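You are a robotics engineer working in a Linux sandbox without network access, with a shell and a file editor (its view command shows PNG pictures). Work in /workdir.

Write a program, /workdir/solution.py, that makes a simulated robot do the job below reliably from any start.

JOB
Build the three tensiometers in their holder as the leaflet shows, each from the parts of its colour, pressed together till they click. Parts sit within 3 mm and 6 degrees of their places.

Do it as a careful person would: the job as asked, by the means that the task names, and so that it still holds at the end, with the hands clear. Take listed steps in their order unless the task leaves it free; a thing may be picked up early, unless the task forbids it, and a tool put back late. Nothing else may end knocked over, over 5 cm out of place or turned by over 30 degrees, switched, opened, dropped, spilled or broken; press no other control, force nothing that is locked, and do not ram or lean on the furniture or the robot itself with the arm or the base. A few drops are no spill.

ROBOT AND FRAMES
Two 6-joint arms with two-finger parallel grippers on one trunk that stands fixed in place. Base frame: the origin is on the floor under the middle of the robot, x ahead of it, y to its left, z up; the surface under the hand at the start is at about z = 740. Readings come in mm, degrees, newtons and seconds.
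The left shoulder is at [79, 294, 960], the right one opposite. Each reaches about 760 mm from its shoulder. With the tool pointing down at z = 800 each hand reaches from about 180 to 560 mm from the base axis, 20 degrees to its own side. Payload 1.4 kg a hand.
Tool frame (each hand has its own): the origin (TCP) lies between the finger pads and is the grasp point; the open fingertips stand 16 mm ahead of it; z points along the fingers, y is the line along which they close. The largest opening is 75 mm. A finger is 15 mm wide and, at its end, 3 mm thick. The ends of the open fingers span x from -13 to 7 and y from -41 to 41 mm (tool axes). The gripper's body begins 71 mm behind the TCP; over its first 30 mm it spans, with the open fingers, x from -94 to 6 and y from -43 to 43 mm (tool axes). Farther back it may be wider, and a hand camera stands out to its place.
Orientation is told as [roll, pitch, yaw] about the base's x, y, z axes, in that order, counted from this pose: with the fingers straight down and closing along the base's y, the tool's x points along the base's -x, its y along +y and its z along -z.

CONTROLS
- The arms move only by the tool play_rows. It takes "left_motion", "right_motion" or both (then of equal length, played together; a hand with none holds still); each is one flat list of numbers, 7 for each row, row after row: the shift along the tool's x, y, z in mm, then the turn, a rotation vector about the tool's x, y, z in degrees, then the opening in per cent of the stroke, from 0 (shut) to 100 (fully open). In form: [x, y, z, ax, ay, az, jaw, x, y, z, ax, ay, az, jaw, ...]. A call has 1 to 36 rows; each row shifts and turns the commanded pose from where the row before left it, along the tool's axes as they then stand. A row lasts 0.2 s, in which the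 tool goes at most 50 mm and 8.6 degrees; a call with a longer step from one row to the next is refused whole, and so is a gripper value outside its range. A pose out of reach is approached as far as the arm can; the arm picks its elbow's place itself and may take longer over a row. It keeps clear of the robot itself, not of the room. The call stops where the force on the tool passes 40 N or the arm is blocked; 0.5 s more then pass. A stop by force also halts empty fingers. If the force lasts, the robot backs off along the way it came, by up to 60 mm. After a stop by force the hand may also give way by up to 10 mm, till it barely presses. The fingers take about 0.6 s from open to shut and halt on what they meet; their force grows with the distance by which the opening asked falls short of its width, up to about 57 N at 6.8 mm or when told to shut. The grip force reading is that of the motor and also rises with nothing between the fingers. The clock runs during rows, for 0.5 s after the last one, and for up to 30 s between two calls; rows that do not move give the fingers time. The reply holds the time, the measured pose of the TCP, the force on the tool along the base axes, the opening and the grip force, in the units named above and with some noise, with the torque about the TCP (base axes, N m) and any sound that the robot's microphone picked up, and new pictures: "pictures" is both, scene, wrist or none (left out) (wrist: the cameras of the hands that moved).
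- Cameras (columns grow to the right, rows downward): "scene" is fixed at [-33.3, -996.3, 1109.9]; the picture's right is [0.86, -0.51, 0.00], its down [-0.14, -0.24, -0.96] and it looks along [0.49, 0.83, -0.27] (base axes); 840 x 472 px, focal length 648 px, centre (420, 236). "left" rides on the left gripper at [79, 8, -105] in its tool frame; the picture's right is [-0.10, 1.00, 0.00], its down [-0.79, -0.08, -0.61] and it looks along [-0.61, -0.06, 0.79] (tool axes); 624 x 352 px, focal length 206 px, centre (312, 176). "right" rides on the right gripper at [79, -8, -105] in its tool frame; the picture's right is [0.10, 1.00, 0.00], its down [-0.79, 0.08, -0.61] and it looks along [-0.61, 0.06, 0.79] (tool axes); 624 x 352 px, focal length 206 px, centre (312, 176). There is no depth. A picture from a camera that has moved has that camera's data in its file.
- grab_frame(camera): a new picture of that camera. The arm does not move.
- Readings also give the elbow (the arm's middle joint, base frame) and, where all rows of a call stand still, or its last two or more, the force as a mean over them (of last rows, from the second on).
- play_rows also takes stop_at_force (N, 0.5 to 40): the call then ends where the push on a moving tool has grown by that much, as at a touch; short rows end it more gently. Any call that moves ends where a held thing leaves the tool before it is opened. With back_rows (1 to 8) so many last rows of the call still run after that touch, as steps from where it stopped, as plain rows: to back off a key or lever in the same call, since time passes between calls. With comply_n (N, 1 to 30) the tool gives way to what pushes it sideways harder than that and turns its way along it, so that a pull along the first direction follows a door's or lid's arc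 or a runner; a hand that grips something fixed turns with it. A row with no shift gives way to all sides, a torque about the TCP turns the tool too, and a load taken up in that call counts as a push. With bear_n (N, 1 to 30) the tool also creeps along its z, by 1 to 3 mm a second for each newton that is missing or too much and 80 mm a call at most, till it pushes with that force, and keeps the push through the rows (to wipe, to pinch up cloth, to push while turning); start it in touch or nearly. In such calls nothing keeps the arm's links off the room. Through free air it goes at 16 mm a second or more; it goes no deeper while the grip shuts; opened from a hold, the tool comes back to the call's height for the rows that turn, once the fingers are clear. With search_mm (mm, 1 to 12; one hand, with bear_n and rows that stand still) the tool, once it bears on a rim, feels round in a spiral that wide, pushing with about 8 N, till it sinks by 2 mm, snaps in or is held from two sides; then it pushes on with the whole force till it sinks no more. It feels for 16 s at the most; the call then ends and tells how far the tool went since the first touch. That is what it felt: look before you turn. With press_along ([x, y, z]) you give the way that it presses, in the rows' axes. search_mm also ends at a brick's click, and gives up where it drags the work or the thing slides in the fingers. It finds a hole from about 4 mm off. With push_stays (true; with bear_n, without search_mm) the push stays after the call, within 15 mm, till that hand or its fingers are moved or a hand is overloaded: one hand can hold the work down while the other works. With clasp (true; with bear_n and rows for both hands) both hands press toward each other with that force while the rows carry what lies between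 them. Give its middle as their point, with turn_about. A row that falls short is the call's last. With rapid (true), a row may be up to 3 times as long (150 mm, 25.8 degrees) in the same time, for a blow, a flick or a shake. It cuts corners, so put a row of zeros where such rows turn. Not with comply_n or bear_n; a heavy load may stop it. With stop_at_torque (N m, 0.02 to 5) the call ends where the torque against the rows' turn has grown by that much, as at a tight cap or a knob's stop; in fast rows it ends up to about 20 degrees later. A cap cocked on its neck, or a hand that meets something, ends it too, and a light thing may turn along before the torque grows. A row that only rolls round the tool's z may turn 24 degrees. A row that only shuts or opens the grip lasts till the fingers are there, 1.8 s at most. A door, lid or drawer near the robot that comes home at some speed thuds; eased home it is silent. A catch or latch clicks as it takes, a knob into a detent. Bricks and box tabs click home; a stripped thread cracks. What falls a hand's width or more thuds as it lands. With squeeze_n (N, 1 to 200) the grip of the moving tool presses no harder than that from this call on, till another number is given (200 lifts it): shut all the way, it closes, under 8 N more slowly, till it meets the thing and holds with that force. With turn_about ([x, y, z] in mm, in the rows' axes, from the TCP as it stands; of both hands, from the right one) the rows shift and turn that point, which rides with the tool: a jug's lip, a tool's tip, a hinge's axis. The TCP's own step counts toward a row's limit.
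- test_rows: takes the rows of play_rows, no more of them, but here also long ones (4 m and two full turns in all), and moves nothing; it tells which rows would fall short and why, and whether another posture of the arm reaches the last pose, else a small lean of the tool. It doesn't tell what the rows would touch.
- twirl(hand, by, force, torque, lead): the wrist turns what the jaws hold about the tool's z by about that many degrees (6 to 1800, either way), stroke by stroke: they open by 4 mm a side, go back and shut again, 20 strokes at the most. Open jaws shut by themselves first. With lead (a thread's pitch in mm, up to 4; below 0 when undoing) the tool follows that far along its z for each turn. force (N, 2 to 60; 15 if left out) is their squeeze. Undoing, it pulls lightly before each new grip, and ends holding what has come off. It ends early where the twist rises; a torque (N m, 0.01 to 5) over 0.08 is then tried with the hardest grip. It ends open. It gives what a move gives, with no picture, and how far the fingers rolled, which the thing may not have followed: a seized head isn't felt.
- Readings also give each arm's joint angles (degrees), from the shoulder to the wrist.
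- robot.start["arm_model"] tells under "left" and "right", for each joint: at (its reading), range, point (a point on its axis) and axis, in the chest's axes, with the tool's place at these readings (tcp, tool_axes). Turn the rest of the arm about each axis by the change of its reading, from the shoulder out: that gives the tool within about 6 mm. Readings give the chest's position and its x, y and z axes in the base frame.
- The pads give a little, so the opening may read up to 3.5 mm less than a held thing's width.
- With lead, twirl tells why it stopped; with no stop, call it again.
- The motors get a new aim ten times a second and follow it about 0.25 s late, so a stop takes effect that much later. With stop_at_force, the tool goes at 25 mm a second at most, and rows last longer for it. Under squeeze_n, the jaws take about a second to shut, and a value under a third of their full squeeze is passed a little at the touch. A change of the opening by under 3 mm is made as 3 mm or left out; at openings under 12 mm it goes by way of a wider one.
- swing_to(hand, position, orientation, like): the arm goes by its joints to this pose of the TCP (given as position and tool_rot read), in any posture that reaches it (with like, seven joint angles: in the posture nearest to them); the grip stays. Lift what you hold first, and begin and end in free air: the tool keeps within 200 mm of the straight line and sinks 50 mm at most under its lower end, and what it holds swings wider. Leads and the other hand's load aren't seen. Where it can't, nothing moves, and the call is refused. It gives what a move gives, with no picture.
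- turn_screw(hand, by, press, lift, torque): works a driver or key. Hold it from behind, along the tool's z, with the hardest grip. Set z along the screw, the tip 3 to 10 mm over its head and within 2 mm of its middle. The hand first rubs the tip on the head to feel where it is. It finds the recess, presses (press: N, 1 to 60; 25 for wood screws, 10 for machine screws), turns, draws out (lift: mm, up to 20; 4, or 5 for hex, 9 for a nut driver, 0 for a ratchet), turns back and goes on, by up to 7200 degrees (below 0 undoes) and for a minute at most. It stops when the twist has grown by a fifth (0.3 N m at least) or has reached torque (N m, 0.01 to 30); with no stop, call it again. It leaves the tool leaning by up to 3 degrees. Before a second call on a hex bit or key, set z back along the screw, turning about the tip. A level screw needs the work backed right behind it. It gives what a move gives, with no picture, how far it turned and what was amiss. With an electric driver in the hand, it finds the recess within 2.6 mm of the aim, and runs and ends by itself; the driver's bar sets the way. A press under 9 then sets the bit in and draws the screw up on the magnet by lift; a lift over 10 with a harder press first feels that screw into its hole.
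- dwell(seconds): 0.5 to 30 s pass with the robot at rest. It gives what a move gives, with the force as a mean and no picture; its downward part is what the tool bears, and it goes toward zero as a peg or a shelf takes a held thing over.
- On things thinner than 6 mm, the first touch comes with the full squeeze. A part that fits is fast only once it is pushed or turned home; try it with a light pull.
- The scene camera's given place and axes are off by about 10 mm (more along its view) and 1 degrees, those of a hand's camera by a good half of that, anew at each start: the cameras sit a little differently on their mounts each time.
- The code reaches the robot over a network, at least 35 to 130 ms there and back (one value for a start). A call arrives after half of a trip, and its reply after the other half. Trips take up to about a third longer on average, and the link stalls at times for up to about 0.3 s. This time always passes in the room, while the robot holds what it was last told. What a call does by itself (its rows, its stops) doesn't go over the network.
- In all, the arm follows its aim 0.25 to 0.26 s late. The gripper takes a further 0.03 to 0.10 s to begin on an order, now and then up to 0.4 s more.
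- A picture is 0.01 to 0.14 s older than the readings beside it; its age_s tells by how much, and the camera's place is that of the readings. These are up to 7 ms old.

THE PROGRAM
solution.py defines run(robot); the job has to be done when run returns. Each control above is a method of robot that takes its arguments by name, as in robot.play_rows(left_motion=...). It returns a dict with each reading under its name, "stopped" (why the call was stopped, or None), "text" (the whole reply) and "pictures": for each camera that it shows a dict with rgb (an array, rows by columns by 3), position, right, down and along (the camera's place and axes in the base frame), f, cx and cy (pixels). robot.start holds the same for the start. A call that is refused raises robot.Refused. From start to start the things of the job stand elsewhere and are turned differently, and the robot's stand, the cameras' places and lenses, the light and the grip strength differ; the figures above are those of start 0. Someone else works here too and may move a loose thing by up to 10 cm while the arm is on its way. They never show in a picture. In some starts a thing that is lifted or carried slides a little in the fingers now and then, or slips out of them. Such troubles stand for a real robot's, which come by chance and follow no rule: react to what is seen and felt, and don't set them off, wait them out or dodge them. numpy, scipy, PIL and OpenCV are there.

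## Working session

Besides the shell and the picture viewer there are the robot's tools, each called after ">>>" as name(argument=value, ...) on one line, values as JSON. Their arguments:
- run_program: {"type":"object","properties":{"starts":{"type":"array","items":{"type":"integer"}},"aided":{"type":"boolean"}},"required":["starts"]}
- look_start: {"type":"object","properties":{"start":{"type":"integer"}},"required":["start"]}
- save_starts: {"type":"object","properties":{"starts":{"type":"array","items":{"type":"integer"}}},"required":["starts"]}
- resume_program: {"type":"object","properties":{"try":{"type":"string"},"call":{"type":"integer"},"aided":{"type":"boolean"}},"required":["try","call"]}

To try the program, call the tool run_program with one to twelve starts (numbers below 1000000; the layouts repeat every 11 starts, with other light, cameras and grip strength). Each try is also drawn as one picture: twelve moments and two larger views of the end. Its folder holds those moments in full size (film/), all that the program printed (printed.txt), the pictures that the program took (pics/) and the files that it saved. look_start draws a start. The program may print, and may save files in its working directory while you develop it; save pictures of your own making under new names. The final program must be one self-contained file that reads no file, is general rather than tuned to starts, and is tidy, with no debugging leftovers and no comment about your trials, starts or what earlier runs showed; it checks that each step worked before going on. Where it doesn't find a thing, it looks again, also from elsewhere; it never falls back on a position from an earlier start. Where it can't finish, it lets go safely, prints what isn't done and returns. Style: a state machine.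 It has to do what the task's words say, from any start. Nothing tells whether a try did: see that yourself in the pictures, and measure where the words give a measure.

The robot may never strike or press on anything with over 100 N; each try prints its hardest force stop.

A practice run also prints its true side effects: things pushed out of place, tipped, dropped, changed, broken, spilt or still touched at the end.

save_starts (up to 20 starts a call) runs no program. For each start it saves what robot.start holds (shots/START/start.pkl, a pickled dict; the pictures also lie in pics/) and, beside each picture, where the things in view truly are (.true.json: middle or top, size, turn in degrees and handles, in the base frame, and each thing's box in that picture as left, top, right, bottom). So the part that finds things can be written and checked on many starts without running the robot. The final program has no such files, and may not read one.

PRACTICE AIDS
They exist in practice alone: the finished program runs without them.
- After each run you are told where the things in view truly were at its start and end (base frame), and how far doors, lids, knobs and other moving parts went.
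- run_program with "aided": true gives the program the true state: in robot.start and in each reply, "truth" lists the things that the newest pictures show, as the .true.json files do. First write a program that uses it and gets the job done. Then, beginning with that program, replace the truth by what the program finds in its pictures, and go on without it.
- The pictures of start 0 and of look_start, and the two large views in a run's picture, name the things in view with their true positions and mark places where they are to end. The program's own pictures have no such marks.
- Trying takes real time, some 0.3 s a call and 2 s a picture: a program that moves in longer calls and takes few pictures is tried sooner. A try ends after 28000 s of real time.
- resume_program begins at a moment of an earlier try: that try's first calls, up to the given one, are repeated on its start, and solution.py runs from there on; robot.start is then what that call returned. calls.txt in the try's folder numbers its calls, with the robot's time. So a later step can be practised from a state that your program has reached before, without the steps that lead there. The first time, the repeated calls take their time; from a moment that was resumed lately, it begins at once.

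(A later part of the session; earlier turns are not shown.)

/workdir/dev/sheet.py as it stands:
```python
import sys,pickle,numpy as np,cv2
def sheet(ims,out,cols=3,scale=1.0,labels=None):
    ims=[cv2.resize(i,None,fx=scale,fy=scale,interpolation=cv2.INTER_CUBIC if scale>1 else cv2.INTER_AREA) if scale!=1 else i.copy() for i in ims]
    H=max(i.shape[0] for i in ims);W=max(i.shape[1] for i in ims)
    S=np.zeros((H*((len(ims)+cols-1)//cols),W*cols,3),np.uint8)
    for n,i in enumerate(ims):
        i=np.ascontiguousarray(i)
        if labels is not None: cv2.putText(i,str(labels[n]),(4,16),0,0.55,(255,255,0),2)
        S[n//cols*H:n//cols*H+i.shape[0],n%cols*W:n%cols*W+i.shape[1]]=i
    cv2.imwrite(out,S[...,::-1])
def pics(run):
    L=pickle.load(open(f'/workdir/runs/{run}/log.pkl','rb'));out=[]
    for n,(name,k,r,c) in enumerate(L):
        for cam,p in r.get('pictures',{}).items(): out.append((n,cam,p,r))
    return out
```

```bash
cd /workdir; cat src/f_world.py; cat src/e_finding.py
```

```text
from e_finding import *  #DEV


# ---------------------------------------------------------------- what is known of the bench

BENCH = np.array([-270.0, 430.0, -650.0, 650.0])
PAD = np.array([0.0, 0.0, 7.0])
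GOOD_FIT, FAIR_FIT, POOR_FIT, CLEARLY_BETTER = 0.62, 0.5, 0.45, 0.12
ASKEW = [(25, 2, 4), (50, 7, 3), (80, 11, 3)]
PLATFORM = Box(np.eye(4), (-300, -432, 760), (170, 432, 857))


class World:
    """The fixtures, the loose parts and the stacks in the holder, kept up to date by each look."""

    def __init__(self, drive):
        self.drive = drive
        self.estimator = Estimator(arm.model for arm in drive.arms)
        self.holder = self.bench = None
        self.fixtures, self.parts, self.stacks = [], [], {}
        self.missing = [Part(kind, BLACK if kind == "collar" else colour) for kind in STEPS for colour in COLOURS]
        self.edge_counts, self.tried, self.given_up = {}, [], []

    @property
    def things(self):
        return self.fixtures + self.parts + list(self.stacks.values())

    @property
    def obstacles(self):
        """A part that was given up may still be where it was, till it is found again."""
        return self.things + [part for part in self.given_up if part in self.missing]

    def room(self):
        """The bench, the walls at its back and left end, and the robot's stand."""
        if self.bench is None:
            return [Box(np.eye(4), (0, -2000, 0), (2000, 2000, TABLE + 170)), PLATFORM]
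        x0, x1, y0, y1 = self.bench
        return [Box(np.eye(4), (x0 - 10, y0 - 10, 0), (x1, y1, TABLE)), PLATFORM,
                Box(np.eye(4), (-500, y1, 0), (x1, y1 + 500, 2000)), Box(np.eye(4), (x1, y0, 0), (x1 + 500, y1, 2000))]

    def snap(self, arm):
        other = self.drive.other(arm)
        view = View(self.drive.picture(arm), arm.model, arm.opening, other.bulk(other.q), arm.light)
        arm.light = view.light
        return view

    def calibrate(self, views):
        """Works out the arms' errors from pictures of the fingers and of the holder; tells whether it was seen."""
        for model in (arm.model for arm in self.drive.arms):
            own = [view for view in views if view.rig is model]
            P = np.diag(model.SPREAD ** 2)
            model.values[model.MOUNT], P[model.MOUNT, model.MOUNT] = fit_mount(model, own[:3])
            self.estimator.put(model, P)
            for view in own:
                view.place()
                view.mask()
        sightings = list(filter(None, map(sight_holder, views)))
        if len({s.view.rig for s in sightings}) < 2:
            return False
        x, y, _ = np.median([s.body.T[:3, 3] for s in sightings], 0)
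        self.holder = Holder(pose([x, y, TABLE], about(2, np.median([bearing(s.body.T[:3, 0]) for s in sightings]))))
        self.add(self.holder, spread([40.0, 40.0, 0.05], [0.02, 0.02, 8.0]))
        for sighting in sightings:
            sighting.body = self.holder
        self.estimator.update([s.view for s in sightings], (40, 20, 10, 5, 3), commit=False,
                              matches=[[s] for s in sightings])
        self.estimator.update(views, (6, 4, 3, 2), commit=False)
        self.bench = BENCH + np.repeat(self.holder.centre[:2], 2)
        return True

    def map(self, views):
        """Finds the leaflet, the racks and the parts, and fits everything to the pictures together."""
        self.repaint(views)
        leaflet = find_leaflet(views, self.bench, self.things)
        if leaflet:
            self.fixtures.append(leaflet)
        self.repaint(views)
        for rack in find_racks(views, self.bench, self.things):
            self.add(rack, LEVEL)
        self.estimator.update(views, (4, 3, 2), self.things, commit=False)
        self.discover(views)
        self.estimator.update(views, (3, 2, 2), self.things)
        self.discover(views)

    def repaint(self, views):
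        for view in views:
            view.paint(self.things, afresh=True)

    def add(self, thing, covariance):
        (self.parts if isinstance(thing, Part) else self.fixtures).append(thing)
        self.estimator.put(thing, covariance)

    def remove(self, part):
        self.estimator.drop(part)
        self.parts = [other for other in self.parts if other is not part]

    def lose(self, part):
        """Gives up a part's place; the search for it begins where it was."""
        self.remove(part)
        self.missing.insert(0, part)
        self.given_up.append(part)

    def spot(self, views):
        """The missing parts that some pictures seem to show."""
        self.repaint(views)
        return find_parts(views, self.bench, self.missing, self.things) if views else []

    def discover(self, views):
        for part in self.spot(views):
            self.missing.remove(next(p for p in self.missing if (p.kind, p.colour) == (part.kind, part.colour)))
            self.add(part, settle(part, self.things))

    def look(self, arm, target=None, unsure=()):
        """Takes a picture and adjusts the estimates to it; parts that have gone from their places are given up."""
        view = self.snap(arm)
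        if arm.load:
            self.measure_load(arm, view)
        held = [arm.held()] if arm.load else list(unsure)
        for part in [p for p in self.parts if self.paint_share(p, view, held) < 0.2]:
            self.lose(part)
        self.estimator.loosen(arm.model, np.diag((0.03 * arm.model.SPREAD) ** 2))
        if target in self.parts:
            self.estimator.loosen(target, spread([0.7, 0.7, 0.15], [0.3, 0.3, 1.5]))
        elif target in self.stacks.values():
            target.T = nudged(target.T, 0.5 * difference(self.holder.seat(target.colour), target.T), target.T[:3, 3])
            self.estimator.put(target, self.wobble(target))
        self.edge_counts = self.estimator.update([view], (5, 3, 2, 2), self.things + held)
        for part in self.parts:
            part.T = shifted(part.T, max(TABLE - part.lowest(), 0) * UP)
        arm.play = view.play
        if arm.load:
            view.hide(arm.held().outline(), 3)
        self.trace(view, arm, target)  #DEV
        return view

    def paint_share(self, part, view, held):
        """The share of a part's visible paint that has its colour in the picture; 1 where too little shows."""
        drawn = view.render(part)
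        if not drawn or (np.abs(view.project(part.centre)[0] - view.c) > view.c - 8).any():
            return 1.0
        (x0, y0, _, _), depth, surface = drawn
        uv = np.argwhere(surface == part.colour)[:, ::-1] + [x0, y0]
        blocked = cast_all(view.in_front(part, self.things + held), view.eye, view.rays(uv))[0]
        x, y = uv[view.shows(uv) & (blocked > depth[surface == part.colour])].T
        return view.maps[part.colour][y, x].mean() if len(x) > max(120, 0.4 * len(uv)) else 1.0

    def agreement(self, thing):
        """The share of a thing's edges that the last look found where they should be; 1 if it is hidden."""
        agreeing, expected = self.edge_counts.get(thing, (0, 0))
        return (agreeing + 5) / (expected + 5)

    def measure_load(self, arm, view):
        """Fits the held part to the picture: about as it was taken up, else as it may have slid or swung since."""
        tool = view.T @ inverse(arm.model.mount())
        sight_line = along(np.zeros(3), -arm.model.mount()[:3, 3] * [1, 0, 1])[:3, :3]
        taken = arm.load.at(arm.taken)
        pinch = taken.point(np.clip((PAD - taken.point(0)) @ taken.axis, 5.5, taken.length - 5.5))

        def fit(T, shift, depth, turn, reaches):
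            part = arm.held(tool @ T)
            J = np.eye(6)
            J[:3, 3:] = np.radians(np.cross(np.eye(3), part.centre - carry(tool, pinch))).T
            covariance = spread([shift, 0.4, depth], 0, tool[:3, :3] @ sight_line) + spread(0, [0.8, turn, 0.8], tool[:3, :3])
            agreeing, expected, _ = fit_body(part, [view], J @ covariance @ J.T, reaches, list(self.stacks.values()))
            return agreeing / (expected + 15), inverse(tool) @ part.T

        def pixels(T):
            return view.project(carry(tool @ T, arm.load.skin()))[0]

        arm.load_agreement, arm.load.T = fit(arm.taken, 2.0, 0.7 if arm.load.kind == "collar" else 1.2, 2.0, (4, 3, 2, 2))
        if arm.load_agreement < GOOD_FIT:
            starts = np.vstack([grid([-5, 0, 5], [-6, 0, 6], [0]), grid([0], [0, 8], [-12, 12])])
            if arm.load_agreement < POOR_FIT:
                starts = np.vstack([starts, grid([-11, 0, 11], [-6, 3, 12], [0]), grid([0], [0], np.arange(-75, 76, 15))])
            fits = [fit(nudged(arm.taken, np.r_[x, 0, z, 0, turn, 0], pinch), 4.0, 4.0, 5.0, (7, 5, 3, 2, 2)) for x, z, turn in starts]
            share, T = max(fits, key=lambda found: found[0] - 0.004 * min(norm(difference(found[1], arm.taken)), 25))
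            if share > max(arm.load_agreement + CLEARLY_BETTER, FAIR_FIT) \
                    and np.median(np.abs(pixels(T) - pixels(arm.load.T))[:, 1]) > 1.5:
                arm.load_agreement, arm.load.T, arm.taken = share, T, T

    @staticmethod
    def wobble(stack):
        """How far from upright a stack may stand in its hole, or seem to from some posture of an arm."""
        J = np.eye(6)
        J[:3, 3:] = np.radians(np.cross(np.eye(3), stack.middle)).T
        return J @ spread([0.6, 0.6, 1.0], [0.9, 0.9, 0.01]) @ J.T

    def place_of(self, kind, colour, upright=False):
        """Where a part belongs: on its stack as that stands, or as it should stand."""
        base = self.stacks[colour].T if colour in self.stacks and not upright else self.holder.seat(colour)
        return base @ pose(seat_height(kind, colour) * UP)

    def entry(self, kind, colour):
        """How far above its place a part first meets the holder or the stack."""
        return Holder.TOP - Holder.FLOOR if kind == "cup" else self.stacks[colour].length - seat_height(kind, colour)

    def perch(self, part, colour):
        """How far a loose part is above its place if it sits on the axis of that stack; else None."""
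        off = carry(inverse(self.place_of(part.kind, colour)), part.centre) - part.middle
        return float(off[2]) if norm(off[:2]) < 16 and off[2] > -8 else None

    def find_on_stack(self, part, colour, views):
        """A part as the pictures show it on its stack, home, perched or askew; None if they don't show it there."""
        seat, entry = self.place_of(part.kind, colour), self.entry(part.kind, colour)
        guesses = [pose(height * UP) for height in np.arange(0, entry + 3, 4)]
        if part.kind == "collar":
            guesses += [pose(x * heading(yaw) + (entry - SPIGOT + z) * UP, about(2, yaw) @ about(1, tilt)) @ pose(-part.middle)
                        for tilt, x, z in ASKEW for yaw in range(0, 360, 30)]
        self.repaint(views)
        tellings = [view.telling(part.colour) for view in views]
        scores = np.array([support(part.at(seat @ guess), views, tellings) for guess in guesses])
        shares = scores[:, 0] / (scores[:, 1] + 30)
        seen, height = part.at(seat @ guesses[shares.argmax()]), guesses[shares.argmax()][2, 3]
        covariance = spread([1.5, 1.5, 4], 1.5) if height < 10 else spread(3.0, 10.0)
        agreeing, expected, _ = fit_body(seen, views, covariance, (9, 6, 4, 3, 2, 2), self.things)
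        print(f"   check {agreeing}/{expected} share {shares.max():.2f} at {height:.0f}", carry(inverse(seat), seen.point(0)).round(1), round(seen.tilt, 1))  #DEV
        return seen if agreeing > 0.4 * expected + 3 and shares.max() > 0.2 and self.perch(seen, colour) is not None else None

    def stack(self, top, colour):
        return Part("stack", colour, self.holder.seat(colour), stack_profile(top, colour))

    def finished(self, steps):
        """The stacks as they will stand after these further steps."""
        return [self.stack(top, colour) for colour, top in {colour: kind for kind, colour in steps}.items()]

    def build(self, top, colour):
        """Records which part is now the topmost of a stack."""
        self.estimator.drop(self.stacks.get(colour))
        self.stacks[colour] = self.stack(top, colour)
        self.estimator.put(self.stacks[colour], self.wobble(self.stacks[colour]))
from d_arm import *  #DEV


# ---------------------------------------------------------------- finding things in the pictures

COARSE_TO_FINE = (8, 6, 4, 3, 2, 2)
LEVEL = spread([6.0, 6.0, 0.1], [0.05, 0.05, 4.0])


def mark_blobs(view, colour):
    mask = ((view.maps[colour] > 0.5) & (view.hidden == 0)).astype(np.uint8)
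    _, _, stats, centres = cv2.connectedComponentsWithStats(cv2.morphologyEx(mask, cv2.MORPH_CLOSE, np.ones((5, 5))))
    largest = 1 + np.argsort(-stats[1:, cv2.CC_STAT_AREA])[:14]
    return view.on_plane(centres[largest[stats[largest, cv2.CC_STAT_AREA] > 25]], TABLE + Holder.MARK[2])


def sight_holder(view):
    """Finds the holder in one picture by its three colour marks, however far off the camera's pose is."""
    guesses = []
    for g, o, b in itertools.product(*(mark_blobs(view, c) for c in COLOURS)):
        misfit = abs(norm(g - b) - 190) / 2 + norm(g + b - 2 * o)
        if misfit < 45 and g[1] > b[1] and norm(o - view.eye) < 700:
            R = about(2, bearing(g - b) - 90)
            guesses.append((misfit, pose((g + o + b) / 3 - R @ Holder.MARK, R)))
    best = (0.5, None)
    for _, T in sorted(guesses, key=lambda guess: guess[0])[:3]:
        for shift in (0, -9, 9):
            holder = Holder(T @ pose([shift, 0, 0]))
            agreeing, expected, _ = fit_body(holder, [view], spread(14.0, 3.5), (10, *COARSE_TO_FINE))
            if expected > 80 and agreeing / expected > best[0]:
                best = (agreeing / expected, Sighting.of(view, holder, (), 2))
        if best[0] > 0.7:
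            break
    return best[1]


def vote(views, images, xs, ys, z):
    """The mean of the pictures' maps over a level grid."""
    points, total, count = grid(xs, ys, [z]), 0.0, 0.5
    for view, (image, weight) in zip(views, images):
        total = total + view.read_at(image * weight, points)[0]
        count = count + view.read_at(weight, points)[0]
    return (total / count).reshape(len(xs), len(ys)).astype(np.float32)


def peaks(votes, xs, ys, blur, least):
    smooth = cv2.GaussianBlur(votes, (0, 0), blur)
    i, j = np.nonzero((smooth == cv2.dilate(smooth, np.ones((7, 7)))) & (smooth > least))
    order = np.argsort(-smooth[i, j])
    return np.c_[xs[i], ys[j], np.full(len(i), TABLE)][order]


def find_racks(views, bench, known):
    """The wooden boards, by their colour on the plane of their tops."""
    xs, ys = np.arange(bench[0], bench[1], 4.0), np.arange(bench[2], bench[3], 4.0)
    wood = vote(views, [(v.maps[WOOD], v.telling(WOOD)) for v in views], xs, ys, TABLE + BOARD) - 0.45
    box = np.zeros((81, 81), np.float32)
    box[23:58, 12:69] = 1 / (35 * 57)
    yaws = np.arange(-90, 90, 5.0)
    kernels = [cv2.warpAffine(box, cv2.getRotationMatrix2D((40, 40), yaw, 1), (81, 81)) for yaw in yaws]
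    scores = np.array([cv2.filter2D(wood, -1, kernel, borderType=cv2.BORDER_CONSTANT) for kernel in kernels])
    racks = []
    while len(racks) < 2 and scores.max() > 0.12:
        k, i, j = np.unravel_index(scores.argmax(), scores.shape)
        scores[:, np.hypot(*np.meshgrid(xs - xs[i], ys - ys[j], indexing="ij")) < 140] = -1
        fits = []
        for turn, with_block in ((0, False), (0, True), (180, True)):
            rack = Rack(pose([xs[i], ys[j], TABLE], about(2, yaws[k] + turn)), with_block)
            near = sorted(views, key=lambda v: norm(v.eye - rack.centre))[:8]
            agreeing, expected, _ = fit_body(rack, near, 2 * LEVEL, (10, *COARSE_TO_FINE), known)
            fits.append((agreeing / (expected + 20), rack))
        racks.append(max(fits, key=lambda fit: fit[0])[1])
    return racks


def find_leaflet(views, bench, known):
    """The leaflet, by the bright lower margin of its sheet over the darker bench."""
    xs, ys = np.arange(bench[0] + 150, bench[1], 3.0), np.arange(bench[2], bench[3], 3.0)
    bright = vote(views, [(np.clip(-v.maps[DARK], -0.3, 1), 1.0 - v.hidden) for v in views], xs, ys, TABLE + 4)
    edge = np.zeros((151, 151), np.float32)
    edge[70:75, 5:146], edge[75:79, 5:146] = -1 / 5, 1 / 4
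    yaws = np.arange(-45, 46, 1.5)
    kernels = [cv2.warpAffine(edge, cv2.getRotationMatrix2D((75, 75), yaw, 1), (151, 151)) for yaw in yaws]
    scores = np.array([cv2.filter2D(bright, -1, kernel, borderType=cv2.BORDER_CONSTANT) for kernel in kernels])
    best = (0.3, None)
    for _ in range(4):
        k, i, j = np.unravel_index(scores.argmax(), scores.shape)
        scores[:, np.hypot(*np.meshgrid(xs - xs[i], (ys - ys[j]) / 3, indexing="ij")) < 15] = -1e3
        leaflet = Leaflet(pose([xs[i], ys[j], TABLE], about(2, yaws[k])))
        agreeing, expected, _ = fit_body(leaflet, views, spread([8, 25, 0.1], [0.05, 0.3, 3]), (14, 10, 6, 4, 3), known)
        if agreeing / (expected + 20) > best[0]:
            best = (agreeing / (expected + 20), leaflet)
        if best[0] > 0.5:
            break
    return best[1]


def template(surface, colour):
    """Weights for a part's paint map, its white map and a constant, and what a perfect match would score."""
    paint, white, glass = (np.float32(surface == s) for s in (colour, WHITE, GLASS))
    rim = cv2.dilate(np.float32(surface != NOTHING), np.ones((5, 5))) * (surface == NOTHING)
    weights = np.dstack([1.6 * paint - white - 0.5 * glass - 0.6 * rim, 0.8 * white, 0.25 * glass - 0.6 * paint - 0.15 * white])
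    return weights.astype(np.float32), paint


def evidence(view, colour, depth, telling):
    weight = telling * (view.depth > depth - 12)
    return np.dstack([view.maps[colour] * weight, view.maps[WHITE] * weight, weight])


def support(part, views, tellings):
    """How well a part's outline explains the pictures: its score and the most that it could score."""
    score = most = 0.0
    for view, telling in zip(views, tellings):
        drawn = view.render(part, 2)
        if drawn:
            (x0, y0, x1, y1), depth, surface = drawn
            window = np.s_[y0:y1, x0:x1]
            weight = telling[window] * (view.depth[window] > np.where(np.isfinite(depth), depth, depth.min()) - 4)
            weights, perfect = template(surface, part.colour)
            maps = np.dstack([view.maps[part.colour][window], view.maps[WHITE][window], np.ones_like(weight)])
            score += ((weights * maps).sum(2) * weight).sum()
            most += (perfect * weight).sum()
    return score, most


def floors_near(place, known):
    """Heights of the level surfaces on which a part may rest near a place."""
    boxes = [box for thing in known if isinstance(thing, (Holder, Rack)) for box in thing.solids() if box.half[0] > 6]
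    return sorted({TABLE} | {round(box.T[2, 3] + box.half[2]) for box in boxes
                             if box.distance(np.r_[place[:2], box.T[2, 3]]) < 25})


def guesses_near(seed, floors, part, views, images):
    """The best resting poses of a part round a place, by sliding its outline over the pictures."""
    shifts = grid(np.arange(-24, 25, 2), np.arange(-24, 25, 2), np.array(floors) - TABLE)
    found = []
    for tilt in RESTING_TILTS[part.kind]:
        for yaw in np.arange(0, 360, 20) if 0 < tilt < 180 else [0]:
            guess, total = part.resting(seed, tilt, yaw), 0.0
            for view, image in zip(views, images):
                drawn = view.render(guess, 2, clip=False)
                if drawn:
                    (x0, y0, x1, y1), _, surface = drawn
                    moved = np.clip(view.project(guess.centre + shifts)[0] - view.project(guess.centre)[0], -70, 70)
                    r = int(np.abs(moved).max()) + 1
                    size, centre = (x1 - x0 + 2 * r, y1 - y0 + 2 * r), ((x0 + x1 - 1) / 2, (y0 + y1 - 1) / 2)
                    scores = cv2.matchTemplate(cv2.getRectSubPix(image, size, centre), template(surface, part.colour)[0],
                                               cv2.TM_CCORR)
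                    total = total + view.sample(scores, moved[None] + r)[0]
            found.append((np.max(total), guess.at(shifted(guess.T, shifts[np.argmax(total)]))))
    return [guess for _, guess in sorted(found, key=lambda f: -f[0])[:2]], max(f[0] for f in found)


def settle(part, known):
    """Snaps a part onto a resting pose that it is close to; gives the uncertainty of its pose."""
    tilt = min(RESTING_TILTS[part.kind], key=lambda t: abs(t - part.tilt))
    rests = [part.resting(np.r_[part.centre[:2], z], tilt, bearing(part.axis)) for z in floors_near(part.centre, known)]
    rest = min(rests, key=lambda option: norm(option.centre - part.centre))
    if abs(tilt - part.tilt) > 7 or norm(rest.centre - part.centre) > 3.5:
        return spread(2.0, 4.0)
    part.T = rest.T
    return spread([2.0, 2.0, 0.35], [0.25, 0.25, 0.01] if tilt in (0, 180) else [1.0, 1.0, 4.0])


def refine(part, views, known):
    """Fits a guess to the edges in the pictures; gives the share of them that agree."""
    fit_body(part, views, spread(5.0, 4.0 if part.tilt < 1 else 11.0), (6, 5, 4, 3, 2), known)
    agreeing, expected, _ = fit_body(part, views, settle(part, known), (3, 2), known)
    return agreeing / (expected + 10)


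def find_parts(views, bench, wanted, known):
    """Looks for the wanted parts where their colour is not yet accounted for; gives those found."""
    xs, ys = np.arange(bench[0], min(bench[1], 850), 5.0), np.arange(bench[2], bench[3], 5.0)
    wanted, found = list(wanted), []
    for colour in sorted({part.colour for part in wanted}):
        progress = True
        while progress and any(part.colour == colour for part in wanted):
            tellings = [view.telling(colour) for view in views]
            images = [(view.maps[colour], telling) for view, telling in zip(views, tellings)]
            votes = np.max([vote(views, images, xs, ys, TABLE + z) for z in (10, 24, 55)], 0)
            kinds = {part.kind: part for part in wanted if part.colour == colour}
            seeds = list(peaks(ramp(votes, 0.35, 0.8), xs, ys, 1.8, 0.08)[:len(kinds) + 6])
            if list(kinds) == ["gauge"]:
                dials = vote(views, [(v.maps[WHITE], v.telling(WHITE)) for v in views], xs, ys, TABLE + 38)
                seeds += list(peaks(dials, xs, ys, 3.0, 0.2)[:4])
            matches = [m for seed in seeds for m in matches_near(seed, kinds.values(), views, tellings, known + found)]
            progress = False
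            for _, part in sorted(matches, key=lambda match: -match[0]):
                sought = [p for p in wanted if (p.kind, p.colour) == (part.kind, colour)]
                score, most = support(part, views, [view.telling(colour) for view in views])
                if sought and score > 0.35 * most + 30 and not any(overlap(part, other) for other in found):
                    wanted.remove(sought[0])
                    found.append(part)
                    progress = True
                    for view in views:
                        view.paint([part])
    return found


def matches_near(seed, kinds, views, tellings, known):
    """Scored poses of those kinds of part that fit the pictures near a place."""
    colour, around = next(iter(kinds)).colour, seed + grid([-15, 0, 15], [-15, 0, 15], [12, 45])
    worth = [view.read_at(telling, around, 12)[0].mean() / norm(view.eye - seed) ** 2
             for view, telling in zip(views, tellings)]
    order = [k for k in np.argsort(worth)[::-1][:7] if worth[k] > 0]
    views, tellings = [views[k] for k in order], [tellings[k] for k in order]
    images = [evidence(v, colour, v.project(seed + 20 * UP)[1], t) for v, t in zip(views[:4], tellings)]
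    options = [guesses_near(seed, floors_near(seed, known), part, views, images) for part in kinds] if views else []
    matches = []
    for guesses, score in options:
        if score < max(20, 0.7 * max(option[1] for option in options)):
            continue
        flipped = guesses[0].at(pose(2 * guesses[0].centre - guesses[0].T[:3, 3], guesses[0].T[:3, :3] @ DOWN))
        for part in guesses + [flipped] * (60 < flipped.tilt < 120):
            share = refine(part, views, known)
            score, most = support(part, views, tellings)
            if share > 0.35 and score > 0.35 * most:
                matches.append((score * (0.5 + share), part))
    return matches


def overlap(part, other):
    return min(solid.distance(part.centre[None])[0] for solid in other.solids()) < 0.4 * min(part.radius, part.length / 2)
```

```bash
cd /workdir; head -60 runs/041_start65/dev.txt | cut -c1-220; ls runs/041_start65 | head -40; cat dev/lib.py; cat dev/ls.py
```

```text
[0 0s r0] survey 
mount 0.9736842105263158 [ 0.1  2.5 -2.4  0.4  0.1  0.6]
mount 0.881578947368421 [ 1.6 -1.2 -5.   0.2 -0.1 -0. ]
[32 92s r297] choose 
[32 92s r297] search ['orange tube']
   look 1
   look 2
   look 3
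   look 4
   look 5
   look 6
   look 7
   look 8
   look 9
   look 10
   look 11
   look 12
   look 13
   look 14
   look 15
   look 16
   look 17
   look 18
   look 19
   look 20
   look 21
[75 281s r465] choose 
[75 281s r469] approach green cup at [654.  70. 778.] t0 left lean 52 h50 cost 0.2 open 38 -> STACK
   look 22 target [49 60] c [654.2  69.5 778. ] t0.2
   look 23 target [53 73] c [654.4  69.2 778. ] t0.3
[81 301s r480] grasp 
   look 24 load 0.73 d [-0.9  0.6  2.5 -2.6] lean 50
[84 304s r485] carry w 22.7
[85 308s r488] line_up 
   look 25 load 0.67 d [-0.7  0.4  2.4 -2.4] lean 50
   look 26 load 0.70 d [-0.4  0.4  2.  -2. ] lean 50
[91 315s r496] enter 
      push 28.0 0N h 31.7 [ 1.  -0.5 -0.  -0.1 -0.2  0.1] [ 0. -0.  1.]   
      push 26.7 0N h 29.1 [ 0.5  0.2 -0.  -0.1 -0.1  0.1] [ 1. -0.  1.]   
      push 24.1 0N h 28.1 [ 1.2  0.4 -0.  -0.1 -0.2  0.2] [ 0. -1.  1.]   
      push 23.1 2N h 24.6 [ 0.4  0.7  0.   0.2 -0.   0.2] [-1.  2.  1.]   
      push 15.6 2N h 17.1 [ 0.9  0.7 -0.   0.2 -0.1  0.2] [ 2. -0.  1.]   
      push 8.1 2N h 10.1 [ 0.8  0.4 -0.   0.1 -0.2  0.2] [ 2. -1.  0.]   
      push 1.1 2N h 2.8 [ 1.   0.6 -0.   0.2 -0.1  0.2] [ 1. -0.  1.]   
      push 0.0 2N h 1.7 [ 0.8  0.5 -0.   0.2 -0.1  0.2] [1. 0. 1.]   
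      push 1.7 0N h 3.0 [ 1.6  0.9 -0.   0.  -0.3  0.2] [-1. -1. -1.]   
[100 324s r505] leave 
[102 327s r507] verify 
   look 27
   check 55/61 share 0.78 at 0 [ 0.5 -0.1 -0.4] 0.5
[103 328s r508] choose 
[103 328s r508] search ['orange cup', 'orange tube']
   look 28
   look 29
[108 348s r533] choose 
[108 348s r534] approach orange cup at [ 529. -223.  752.] t88 right lean 68 h54 cost 6.8 open 31 -> STACK
   look 30 target [55 66] c [ 528.7 -223.6  752.1] t87.9
   look 31 target [71 79] c [ 528.8 -223.4  752.4] t87.4
[114 366s r543] grasp 
   look 32 load 0.62 d [-1.5  0.4  1.  -0.7] lean 67
L001.jpg
L002.jpg
L003.jpg
L004.jpg
L005.jpg
L006.jpg
L007.jpg
L008.jpg
L009.jpg
L010.jpg
L011.jpg
L012.jpg
L013.jpg
L014.jpg
L015.jpg
L016.jpg
L017.jpg
L018.jpg
L019.jpg
L020.jpg
L021.jpg
L022.jpg
L023.jpg
L024.jpg
L025.jpg
L026.jpg
L027.jpg
L028.jpg
L029.jpg
L030.jpg
L031.jpg
L032.jpg
L033.jpg
L034.jpg
L035.jpg
L036.jpg
L037.jpg
L038.jpg
L039.jpg
L040.jpg
import sys,pickle,json,glob,os
sys.path.insert(0,'/workdir/dev')
G={'__name__':'solution'}
exec(open('/workdir/solution.py').read(),G)
globals().update({k:v for k,v in G.items() if k!='__name__'})
from sheet import sheet
def picture(path):
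    p=json.load(open(path[:-4]+'.json')); p['rgb']=cv2.imread(path)[...,::-1]; return p
import re
def ck(run,n):
    fs=sorted(glob.glob(f'/workdir/runs/{run}/ck_*.pkl')); f=[x for x in fs if int(x[-8:-4])<=n][-1]
    j=pickle.load(open(f,'rb'))[0]; j.world.__dict__.setdefault('given_up',[]); return j
def logpose(run,n):
    l=open(f'/workdir/runs/{run}/log.txt').read().split('\n')[n-1]; v=[json.loads(x) for x in re.findall(r'\[[^\]]*\]',l)]
    h=l.split()[2]; return h,{h+'_position':v[0],h+'_tool_rot':v[1],h+'_width':float(l.split(' w ')[1].split()[0]),h+'_contact_force':v[2]}
def at(job,run,n):
    h,r=logpose(run,n); arm=[a for a in job.drive.arms if a.hand==h][0]; arm.note(r); return arm
import sys,cv2; sys.path.insert(0,'/workdir/dev'); from sheet import sheet
run=sys.argv[1]; ns=[int(x) for x in sys.argv[2].split(',')]; sc=float(sys.argv[3]) if len(sys.argv)>3 else .5
sheet([cv2.imread(f'/workdir/runs/{run}/L{n:03d}.jpg')[...,::-1] for n in ns],'/workdir/v/s.png',cols=int(sys.argv[4]) if len(sys.argv)>4 else 2,scale=sc,labels=ns)
```

```bash
cd /workdir; ls runs/041_start65 | grep -v '^L' | head -50; ls runs/041_start65/pics | head; python dev/ls.py 041_start65 1,2,3,4,5,6,7,8,9,10,11,12 0.4 3
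```

```text
calls.txt
ck_0032.pkl
ck_0075.pkl
ck_0103.pkl
ck_0108.pkl
ck_0139.pkl
ck_0155.pkl
ck_0172.pkl
ck_0174.pkl
ck_0191.pkl
ck_0220.pkl
ck_0254.pkl
ck_0276.pkl
ck_0308.pkl
ck_0334.pkl
ck_0392.pkl
ck_0394.pkl
ck_0396.pkl
ck_0417.pkl
ck_0440.pkl
ck_0465.pkl
ck_0487.pkl
ck_0491.pkl
ck_0507.pkl
ck_0538.pkl
ck_0581.pkl
ck_0624.pkl
ck_0667.pkl
ck_0710.pkl
ck_0749.pkl
ck_0779.pkl
ck_0811.pkl
ck_0854.pkl
ck_0895.pkl
ck_0938.pkl
ck_0981.pkl
ck_1024.pkl
ck_1065.pkl
ck_1108.pkl
ck_1151.pkl
dev.txt
film
film.png
load_024.pkl
load_025.pkl
load_026.pkl
load_032.pkl
load_033.pkl
load_034.pkl
load_039.pkl
000_left.json
000_left.png
000_right.json
000_right.png
000_scene.json
000_scene.png
003_left.json
003_left.png
006_left.json
006_left.png
```

View /workdir/v/s.png

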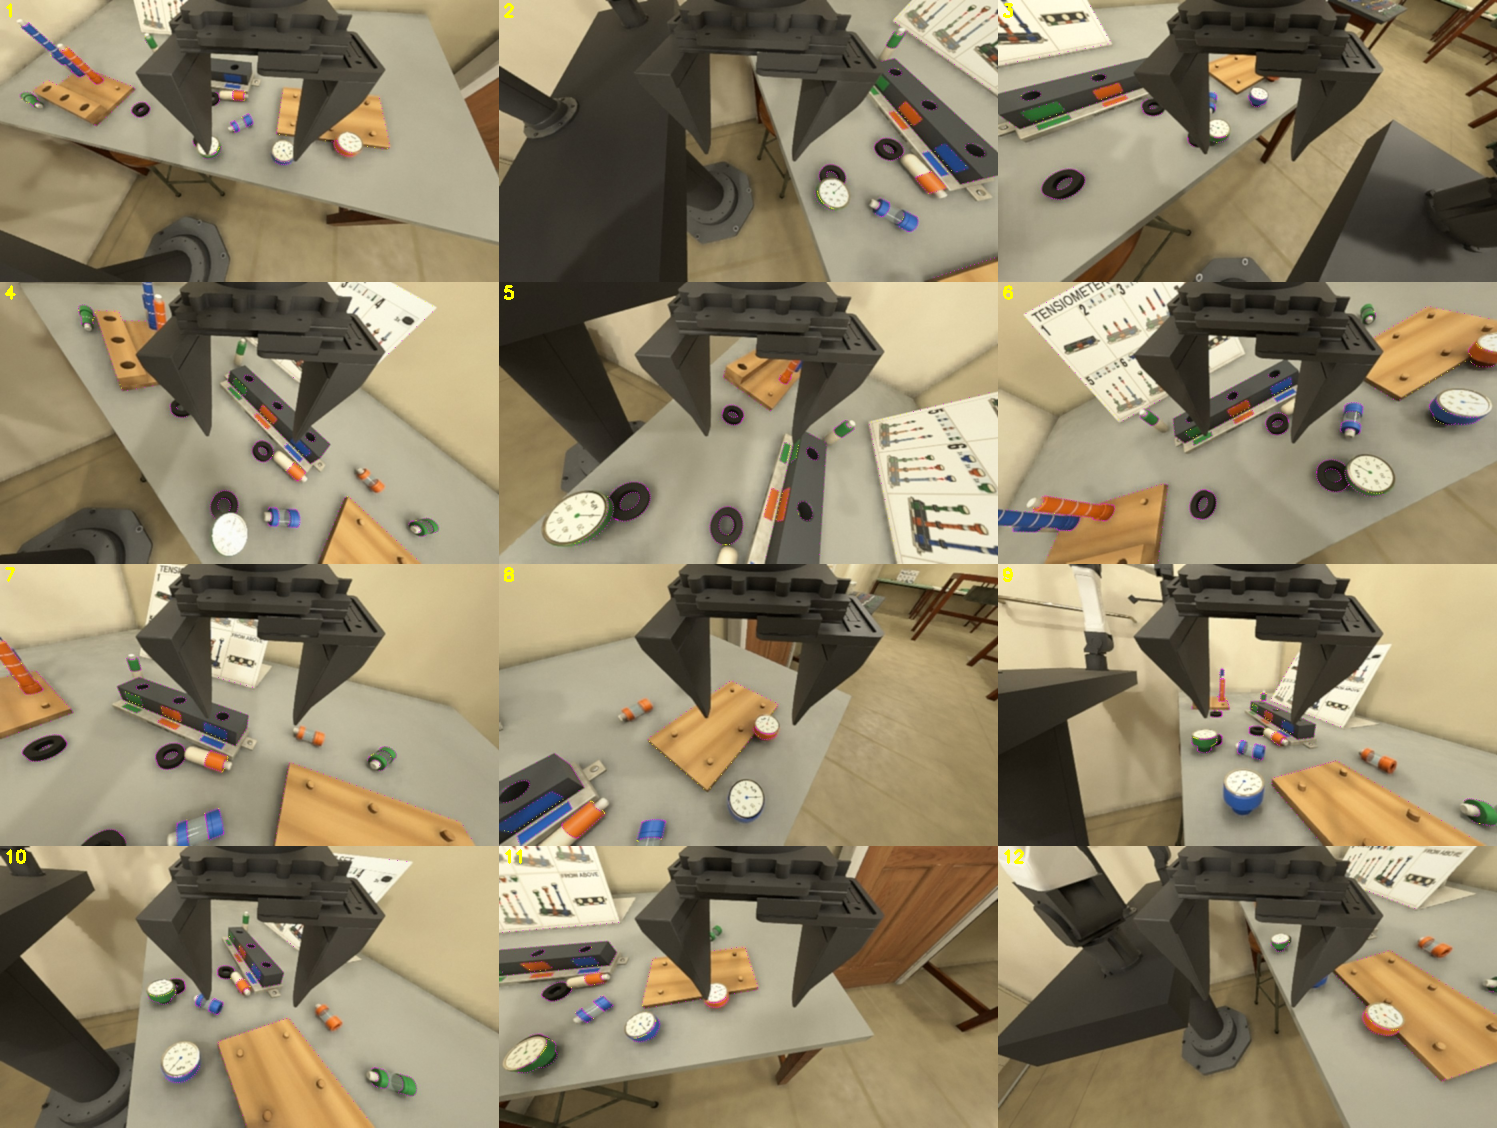

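```bash
cd /workdir; cat src/c_vision.py | sed -n 1,190p
```

```text
from b_bodies import *  #DEV


# ---------------------------------------------------------------- pictures and edge fitting

class View:
    """One picture with its camera pose and maps that tell which surface each pixel may show."""

    def __init__(self, picture, rig, opening, other_arm, light):
        self.rig, self.opening, self.other_arm = rig, opening, other_arm
        self.rgb = picture["rgb"].astype(np.float32)
        self.f, self.c = picture["f"], np.array([picture["cx"], picture["cy"]]) - 0.5
        u, _, vt = np.linalg.svd(np.c_[picture["right"], picture["down"], picture["along"]])
        self.given = pose(picture["position"], u @ vt)
        self.height, self.width = self.rgb.shape[:2]
        self.hidden = np.zeros((self.height, self.width), np.uint8)
        self.play = np.zeros(6)
        self.light, self.maps = light, {}
        self.depth = self.surface = None
        self.place()
        self.mask()
        self.classify()

    def place(self):
        self.T = self.rig.camera(self, self.rig.values, self.play)

    @property
    def eye(self):
        return self.T[:3, 3]

    def project(self, points):
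        P = (points - self.eye) @ self.T[:3, :3]
        return self.c + self.f * P[..., :2] / np.maximum(P[..., 2:], 1e-3), P[..., 2]

    def rays(self, uv):
        return np.c_[(uv - self.c) / self.f, np.ones(len(uv))] @ self.T[:3, :3].T

    def on_plane(self, uv, z):
        rays = self.rays(np.atleast_2d(uv))
        return self.eye + rays * (z - self.eye[2]) / np.minimum(rays[:, 2:], -1e-3)

    def shows(self, uv, border=3):
        ok = ((uv > border) & (uv < [self.width - 1 - border, self.height - 1 - border])).all(-1)
        i = np.rint(uv[ok]).astype(int)
        ok[ok] = self.hidden[i[:, 1], i[:, 0]] == 0
        return ok

    def hide(self, points, pad):
        """Masks the convex hull of some points."""
        uv, depth = self.project(points)
        if (depth > 1).sum() >= 3:
            hull = cv2.convexHull(np.rint(np.clip(uv[depth > 1], -4000, 4000)).astype(np.int32))
            cv2.fillConvexPoly(self.hidden, hull, 1)
            cv2.polylines(self.hidden, [hull], True, 1, 2 * pad + 1)

    def mask(self):
        """Hides the pixels that show the robot itself."""
        tool, opening = self.T @ inverse(self.rig.mount()), self.opening
        self.hidden[:] = 0
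        self.hide_spheres(*self.other_arm)
        self.hide(carry(tool, PALM), 3)
        for side in (1, -1):
            self.hide(carry(tool, finger_points(FINGER_TIP, side, opening)), 2)
            self.hide(carry(tool, finger_points(FINGER_ROOT, side, opening)), 3)
        bar = grid([9, -5], [-opening / 2 - 20, max(opening / 2, 38 - opening / 2)], [-57, -70])
        self.hide(carry(tool, bar * [1, -SIDE[self.rig.hand], 1]), 3)

    def classify(self):
        """Takes the bare bench as neutral grey and works out the surface maps."""
        uv, depth = self.project(grid(np.arange(330, 660, 8), np.arange(-520, 360, 8), [TABLE]))
        i = np.rint(uv[self.shows(uv) & (depth > 0)]).astype(int)
        seen = self.rgb[i[:, 1], i[:, 0]]
        if len(seen) > 300 or self.light is None:
            tint = np.log((seen[:, [0, 2]] + 4) / (seen[:, 1:2] + 4))
            grey = (np.abs(tint - [0.07, -0.19]) < 0.22).all(1) & (seen[:, 1] > 0.6 * np.percentile(seen[:, 1], 75))
            if grey.sum() > 0.4 * len(seen) or self.light is None:
                self.light = np.median(seen[grey] if grey.any() else seen, 0)
        r, g, b = np.moveaxis(np.log(self.rgb * (128 / self.light) + 8), 2, 0)
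        red, blue = r - g, b - g
        bright = np.log(self.rgb.mean(2) * (128 / self.light.mean()) + 8) - np.float32(np.log(136))
        lit = ramp(np.maximum(np.maximum(r, g), b), 3.3, 3.7)
        tint = np.maximum(np.abs(red), 0.6 * np.abs(blue))
        self.maps = {GREEN: ramp(np.minimum(-red, 0.1 - blue), 0.16, 0.4) * lit,
                     ORANGE: ramp(red, 0.41, 0.57) * lit,
                     BLUE: ramp(np.minimum(blue, (blue - red) / 1.7), 0.24, 0.44) * lit,
                     BLACK: ramp(bright, -0.6, -0.95) * ramp(tint, 0.4, 0.25),
                     WHITE: ramp(bright, 0.0, 0.25) * ramp(tint, 0.25, 0.15),
                     WOOD: ramp(red, 0.1, 0.18) * ramp(red, 0.55, 0.43) * ramp(blue, -0.15, -0.27) * lit,
                     OTHER: ramp(tint, 0.14, 0.08) * ramp(np.abs(bright + 0.1), 0.55, 0.4),
                     DARK: -bright / 0.55}

    def hide_spheres(self, centres, radii):
        uv, depth = self.project(centres)
        for centre, d, radius in zip(uv, depth, radii):
            off = norm(centre - self.c) / self.f
            if d > 0.6 * radius and off < 4:
                size = self.f * radius / d * np.hypot(1, off)
                cv2.circle(self.hidden, tuple(int(c) for c in centre), int(size), 1, -1)

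    def render(self, body, pad=0, clip=True):
        """The window (left, top, right, bottom) that a body covers, with its depth and surface there."""
        uv, depth = self.project(body.outline())
        size = np.array([self.width, self.height])
        low, high = np.floor(uv.min(0)).astype(int) - pad, np.ceil(uv.max(0)).astype(int) + pad + 1
        if depth.max() < 20 or (high <= 0).any() or (low >= size).any() or (not clip and depth.min() < 40):
            return None
        if clip:
            low, high = np.maximum(low, 0), np.minimum(high, size)
        pixels = grid(np.arange(low[1], high[1]), np.arange(low[0], high[0]))[:, ::-1]
        depth, surface = body.cast(self.eye, self.rays(pixels))
        return (*low, *high), depth.reshape((high - low)[::-1]), surface.reshape((high - low)[::-1])

    def paint(self, bodies, afresh=False):
        """Keeps a record of which pixels the known bodies account for."""
        if afresh:
            self.depth = np.full(self.hidden.shape, 1e5, np.float32)
            self.surface = np.zeros(self.hidden.shape, np.uint8)
        for (x0, y0, x1, y1), depth, surface in filter(None, map(self.render, bodies)):
            nearer = depth < self.depth[y0:y1, x0:x1]
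            self.depth[y0:y1, x0:x1][nearer] = depth[nearer]
            self.surface[y0:y1, x0:x1][nearer] = surface[nearer]

    def telling(self, colour):
        """The pixels that can tell of a new thing of this colour."""
        alike = (DARK, HOLE, BLACK, PAPER) if colour == BLACK else (colour, PAPER)
        taken = cv2.dilate(np.isin(self.surface, alike).astype(np.uint8), np.ones((5, 5), np.uint8))
        return ((taken | self.hidden) == 0).astype(np.float32)

    def read_at(self, image, points, behind=6.0):
        """A map's values at some points of the room, and which of these points are in sight."""
        uv, depth = self.project(points)
        seen = self.shows(uv) & (depth > 20)
        x, y = np.rint(np.where(seen[:, None], uv, 0)).astype(int).T
        seen &= self.depth[y, x] > depth - behind
        return image[y, x] * seen, seen

    def sample(self, image, uv):
        uv = uv.astype(np.float32)
        return cv2.remap(image, uv[..., 0], uv[..., 1], cv2.INTER_LINEAR, borderMode=cv2.BORDER_REPLICATE)

    def locate(self, uv, normals, surfaces, reach):
        """Seeks along each normal where the surface ends; gives offsets in pixels and which were found."""
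        d = np.arange(-reach - 2.5, reach + 2.6, 0.5)
        lines = uv[:, None] + d[:, None] * normals[:, None]
        values = np.zeros(lines.shape[:2])
        for surface in np.unique(surfaces):
            image = self.maps[DARK if surface in (BLACK, HOLE, PAPER) else surface]
            values[surfaces == surface] = self.sample(image, lines[surfaces == surface]) * (-1.5 if surface == PAPER else 1)
        total = np.cumsum(np.c_[np.zeros(len(values)), values], 1)
        j = np.arange(5, len(d) - 5)
        gain = (total[:, j] - total[:, j - 5] - total[:, j + 6] + total[:, j + 1]) / 5
        gain = np.minimum(gain, 0.8 + 0.2 * gain)
        best = (gain - 0.15 * (d[j] / reach) ** 2).argmax(1)
        offset, found = d[j][best], gain[np.arange(len(best)), best] > 0.35
        across = np.arange(-2.5, 2.6, 0.5)
        for _ in range(2):
            strip = self.sample(self.rgb, uv[:, None] + (offset[:, None] + across)[..., None] * normals[:, None])
            outer = strip[:, -2:].mean(1)
            jump = strip[:, :2].mean(1) - outer
            contrast = (jump * jump).sum(1) + 1e-6
            share = ((strip - outer[:, None]) * jump[:, None]).sum(2) / contrast[:, None]
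            offset = offset + np.clip(0.5 * (share[:, 2:-2] - 0.5).sum(1), -1.2, 1.2)
        return offset, found & (contrast > 150) & self.shows(uv + offset[:, None] * normals)

    def locate_any(self, uv, normals, reach):
        """Seeks along each normal the nearest clear change of colour; gives offsets in pixels and which were found."""
        d = np.arange(-reach - 1, reach + 1.1, 0.5)
        lines, aside = uv[:, None] + d[:, None] * normals[:, None], (normals[:, ::-1] * [1, -1])[:, None]
        strip = np.mean([self.sample(self.rgb, lines + k * aside) for k in (-1, 0, 1)], 0)
        slope = norm(strip[:, 2:] - strip[:, :-2])
        before, here, after = slope[:, :-2], slope[:, 1:-1], slope[:, 2:]
        gain = ramp(here / (norm(strip[:, 2:-2]) + 60), 0.05, 0.15) * (here > before) * (here >= after)
        best = np.arange(len(uv)), (gain * (1 - 0.6 * (d[2:-2] / reach) ** 2)).argmax(1)
        offset = (d[2:-2] + 0.25 * (before - after) / np.minimum(before - 2 * here + after, -1e-6))[best]
        return offset, (gain[best] > 0) & self.shows(uv + offset[:, None] * normals)

    def normals(self, points, directions):
        uv = self.project(points)[0]
        t = unit(self.project(points + 0.2 * directions)[0] - uv)
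        return np.c_[-t[:, 1], t[:, 0]]

    def in_front(self, body, things):
        """Those things that may stand in the line of sight to a body."""
        to_body = body.centre - self.eye
        near = []
        for thing in things:
            to_thing = thing.centre - self.eye
            spread = np.degrees(np.arcsin(min(body.size / norm(to_body), 1)) + np.arcsin(min(thing.size / norm(to_thing), 1)))
            if thing is not body and norm(to_thing) - thing.size < norm(to_body) + body.size \
                    and angle(to_body, to_thing) < spread:
```

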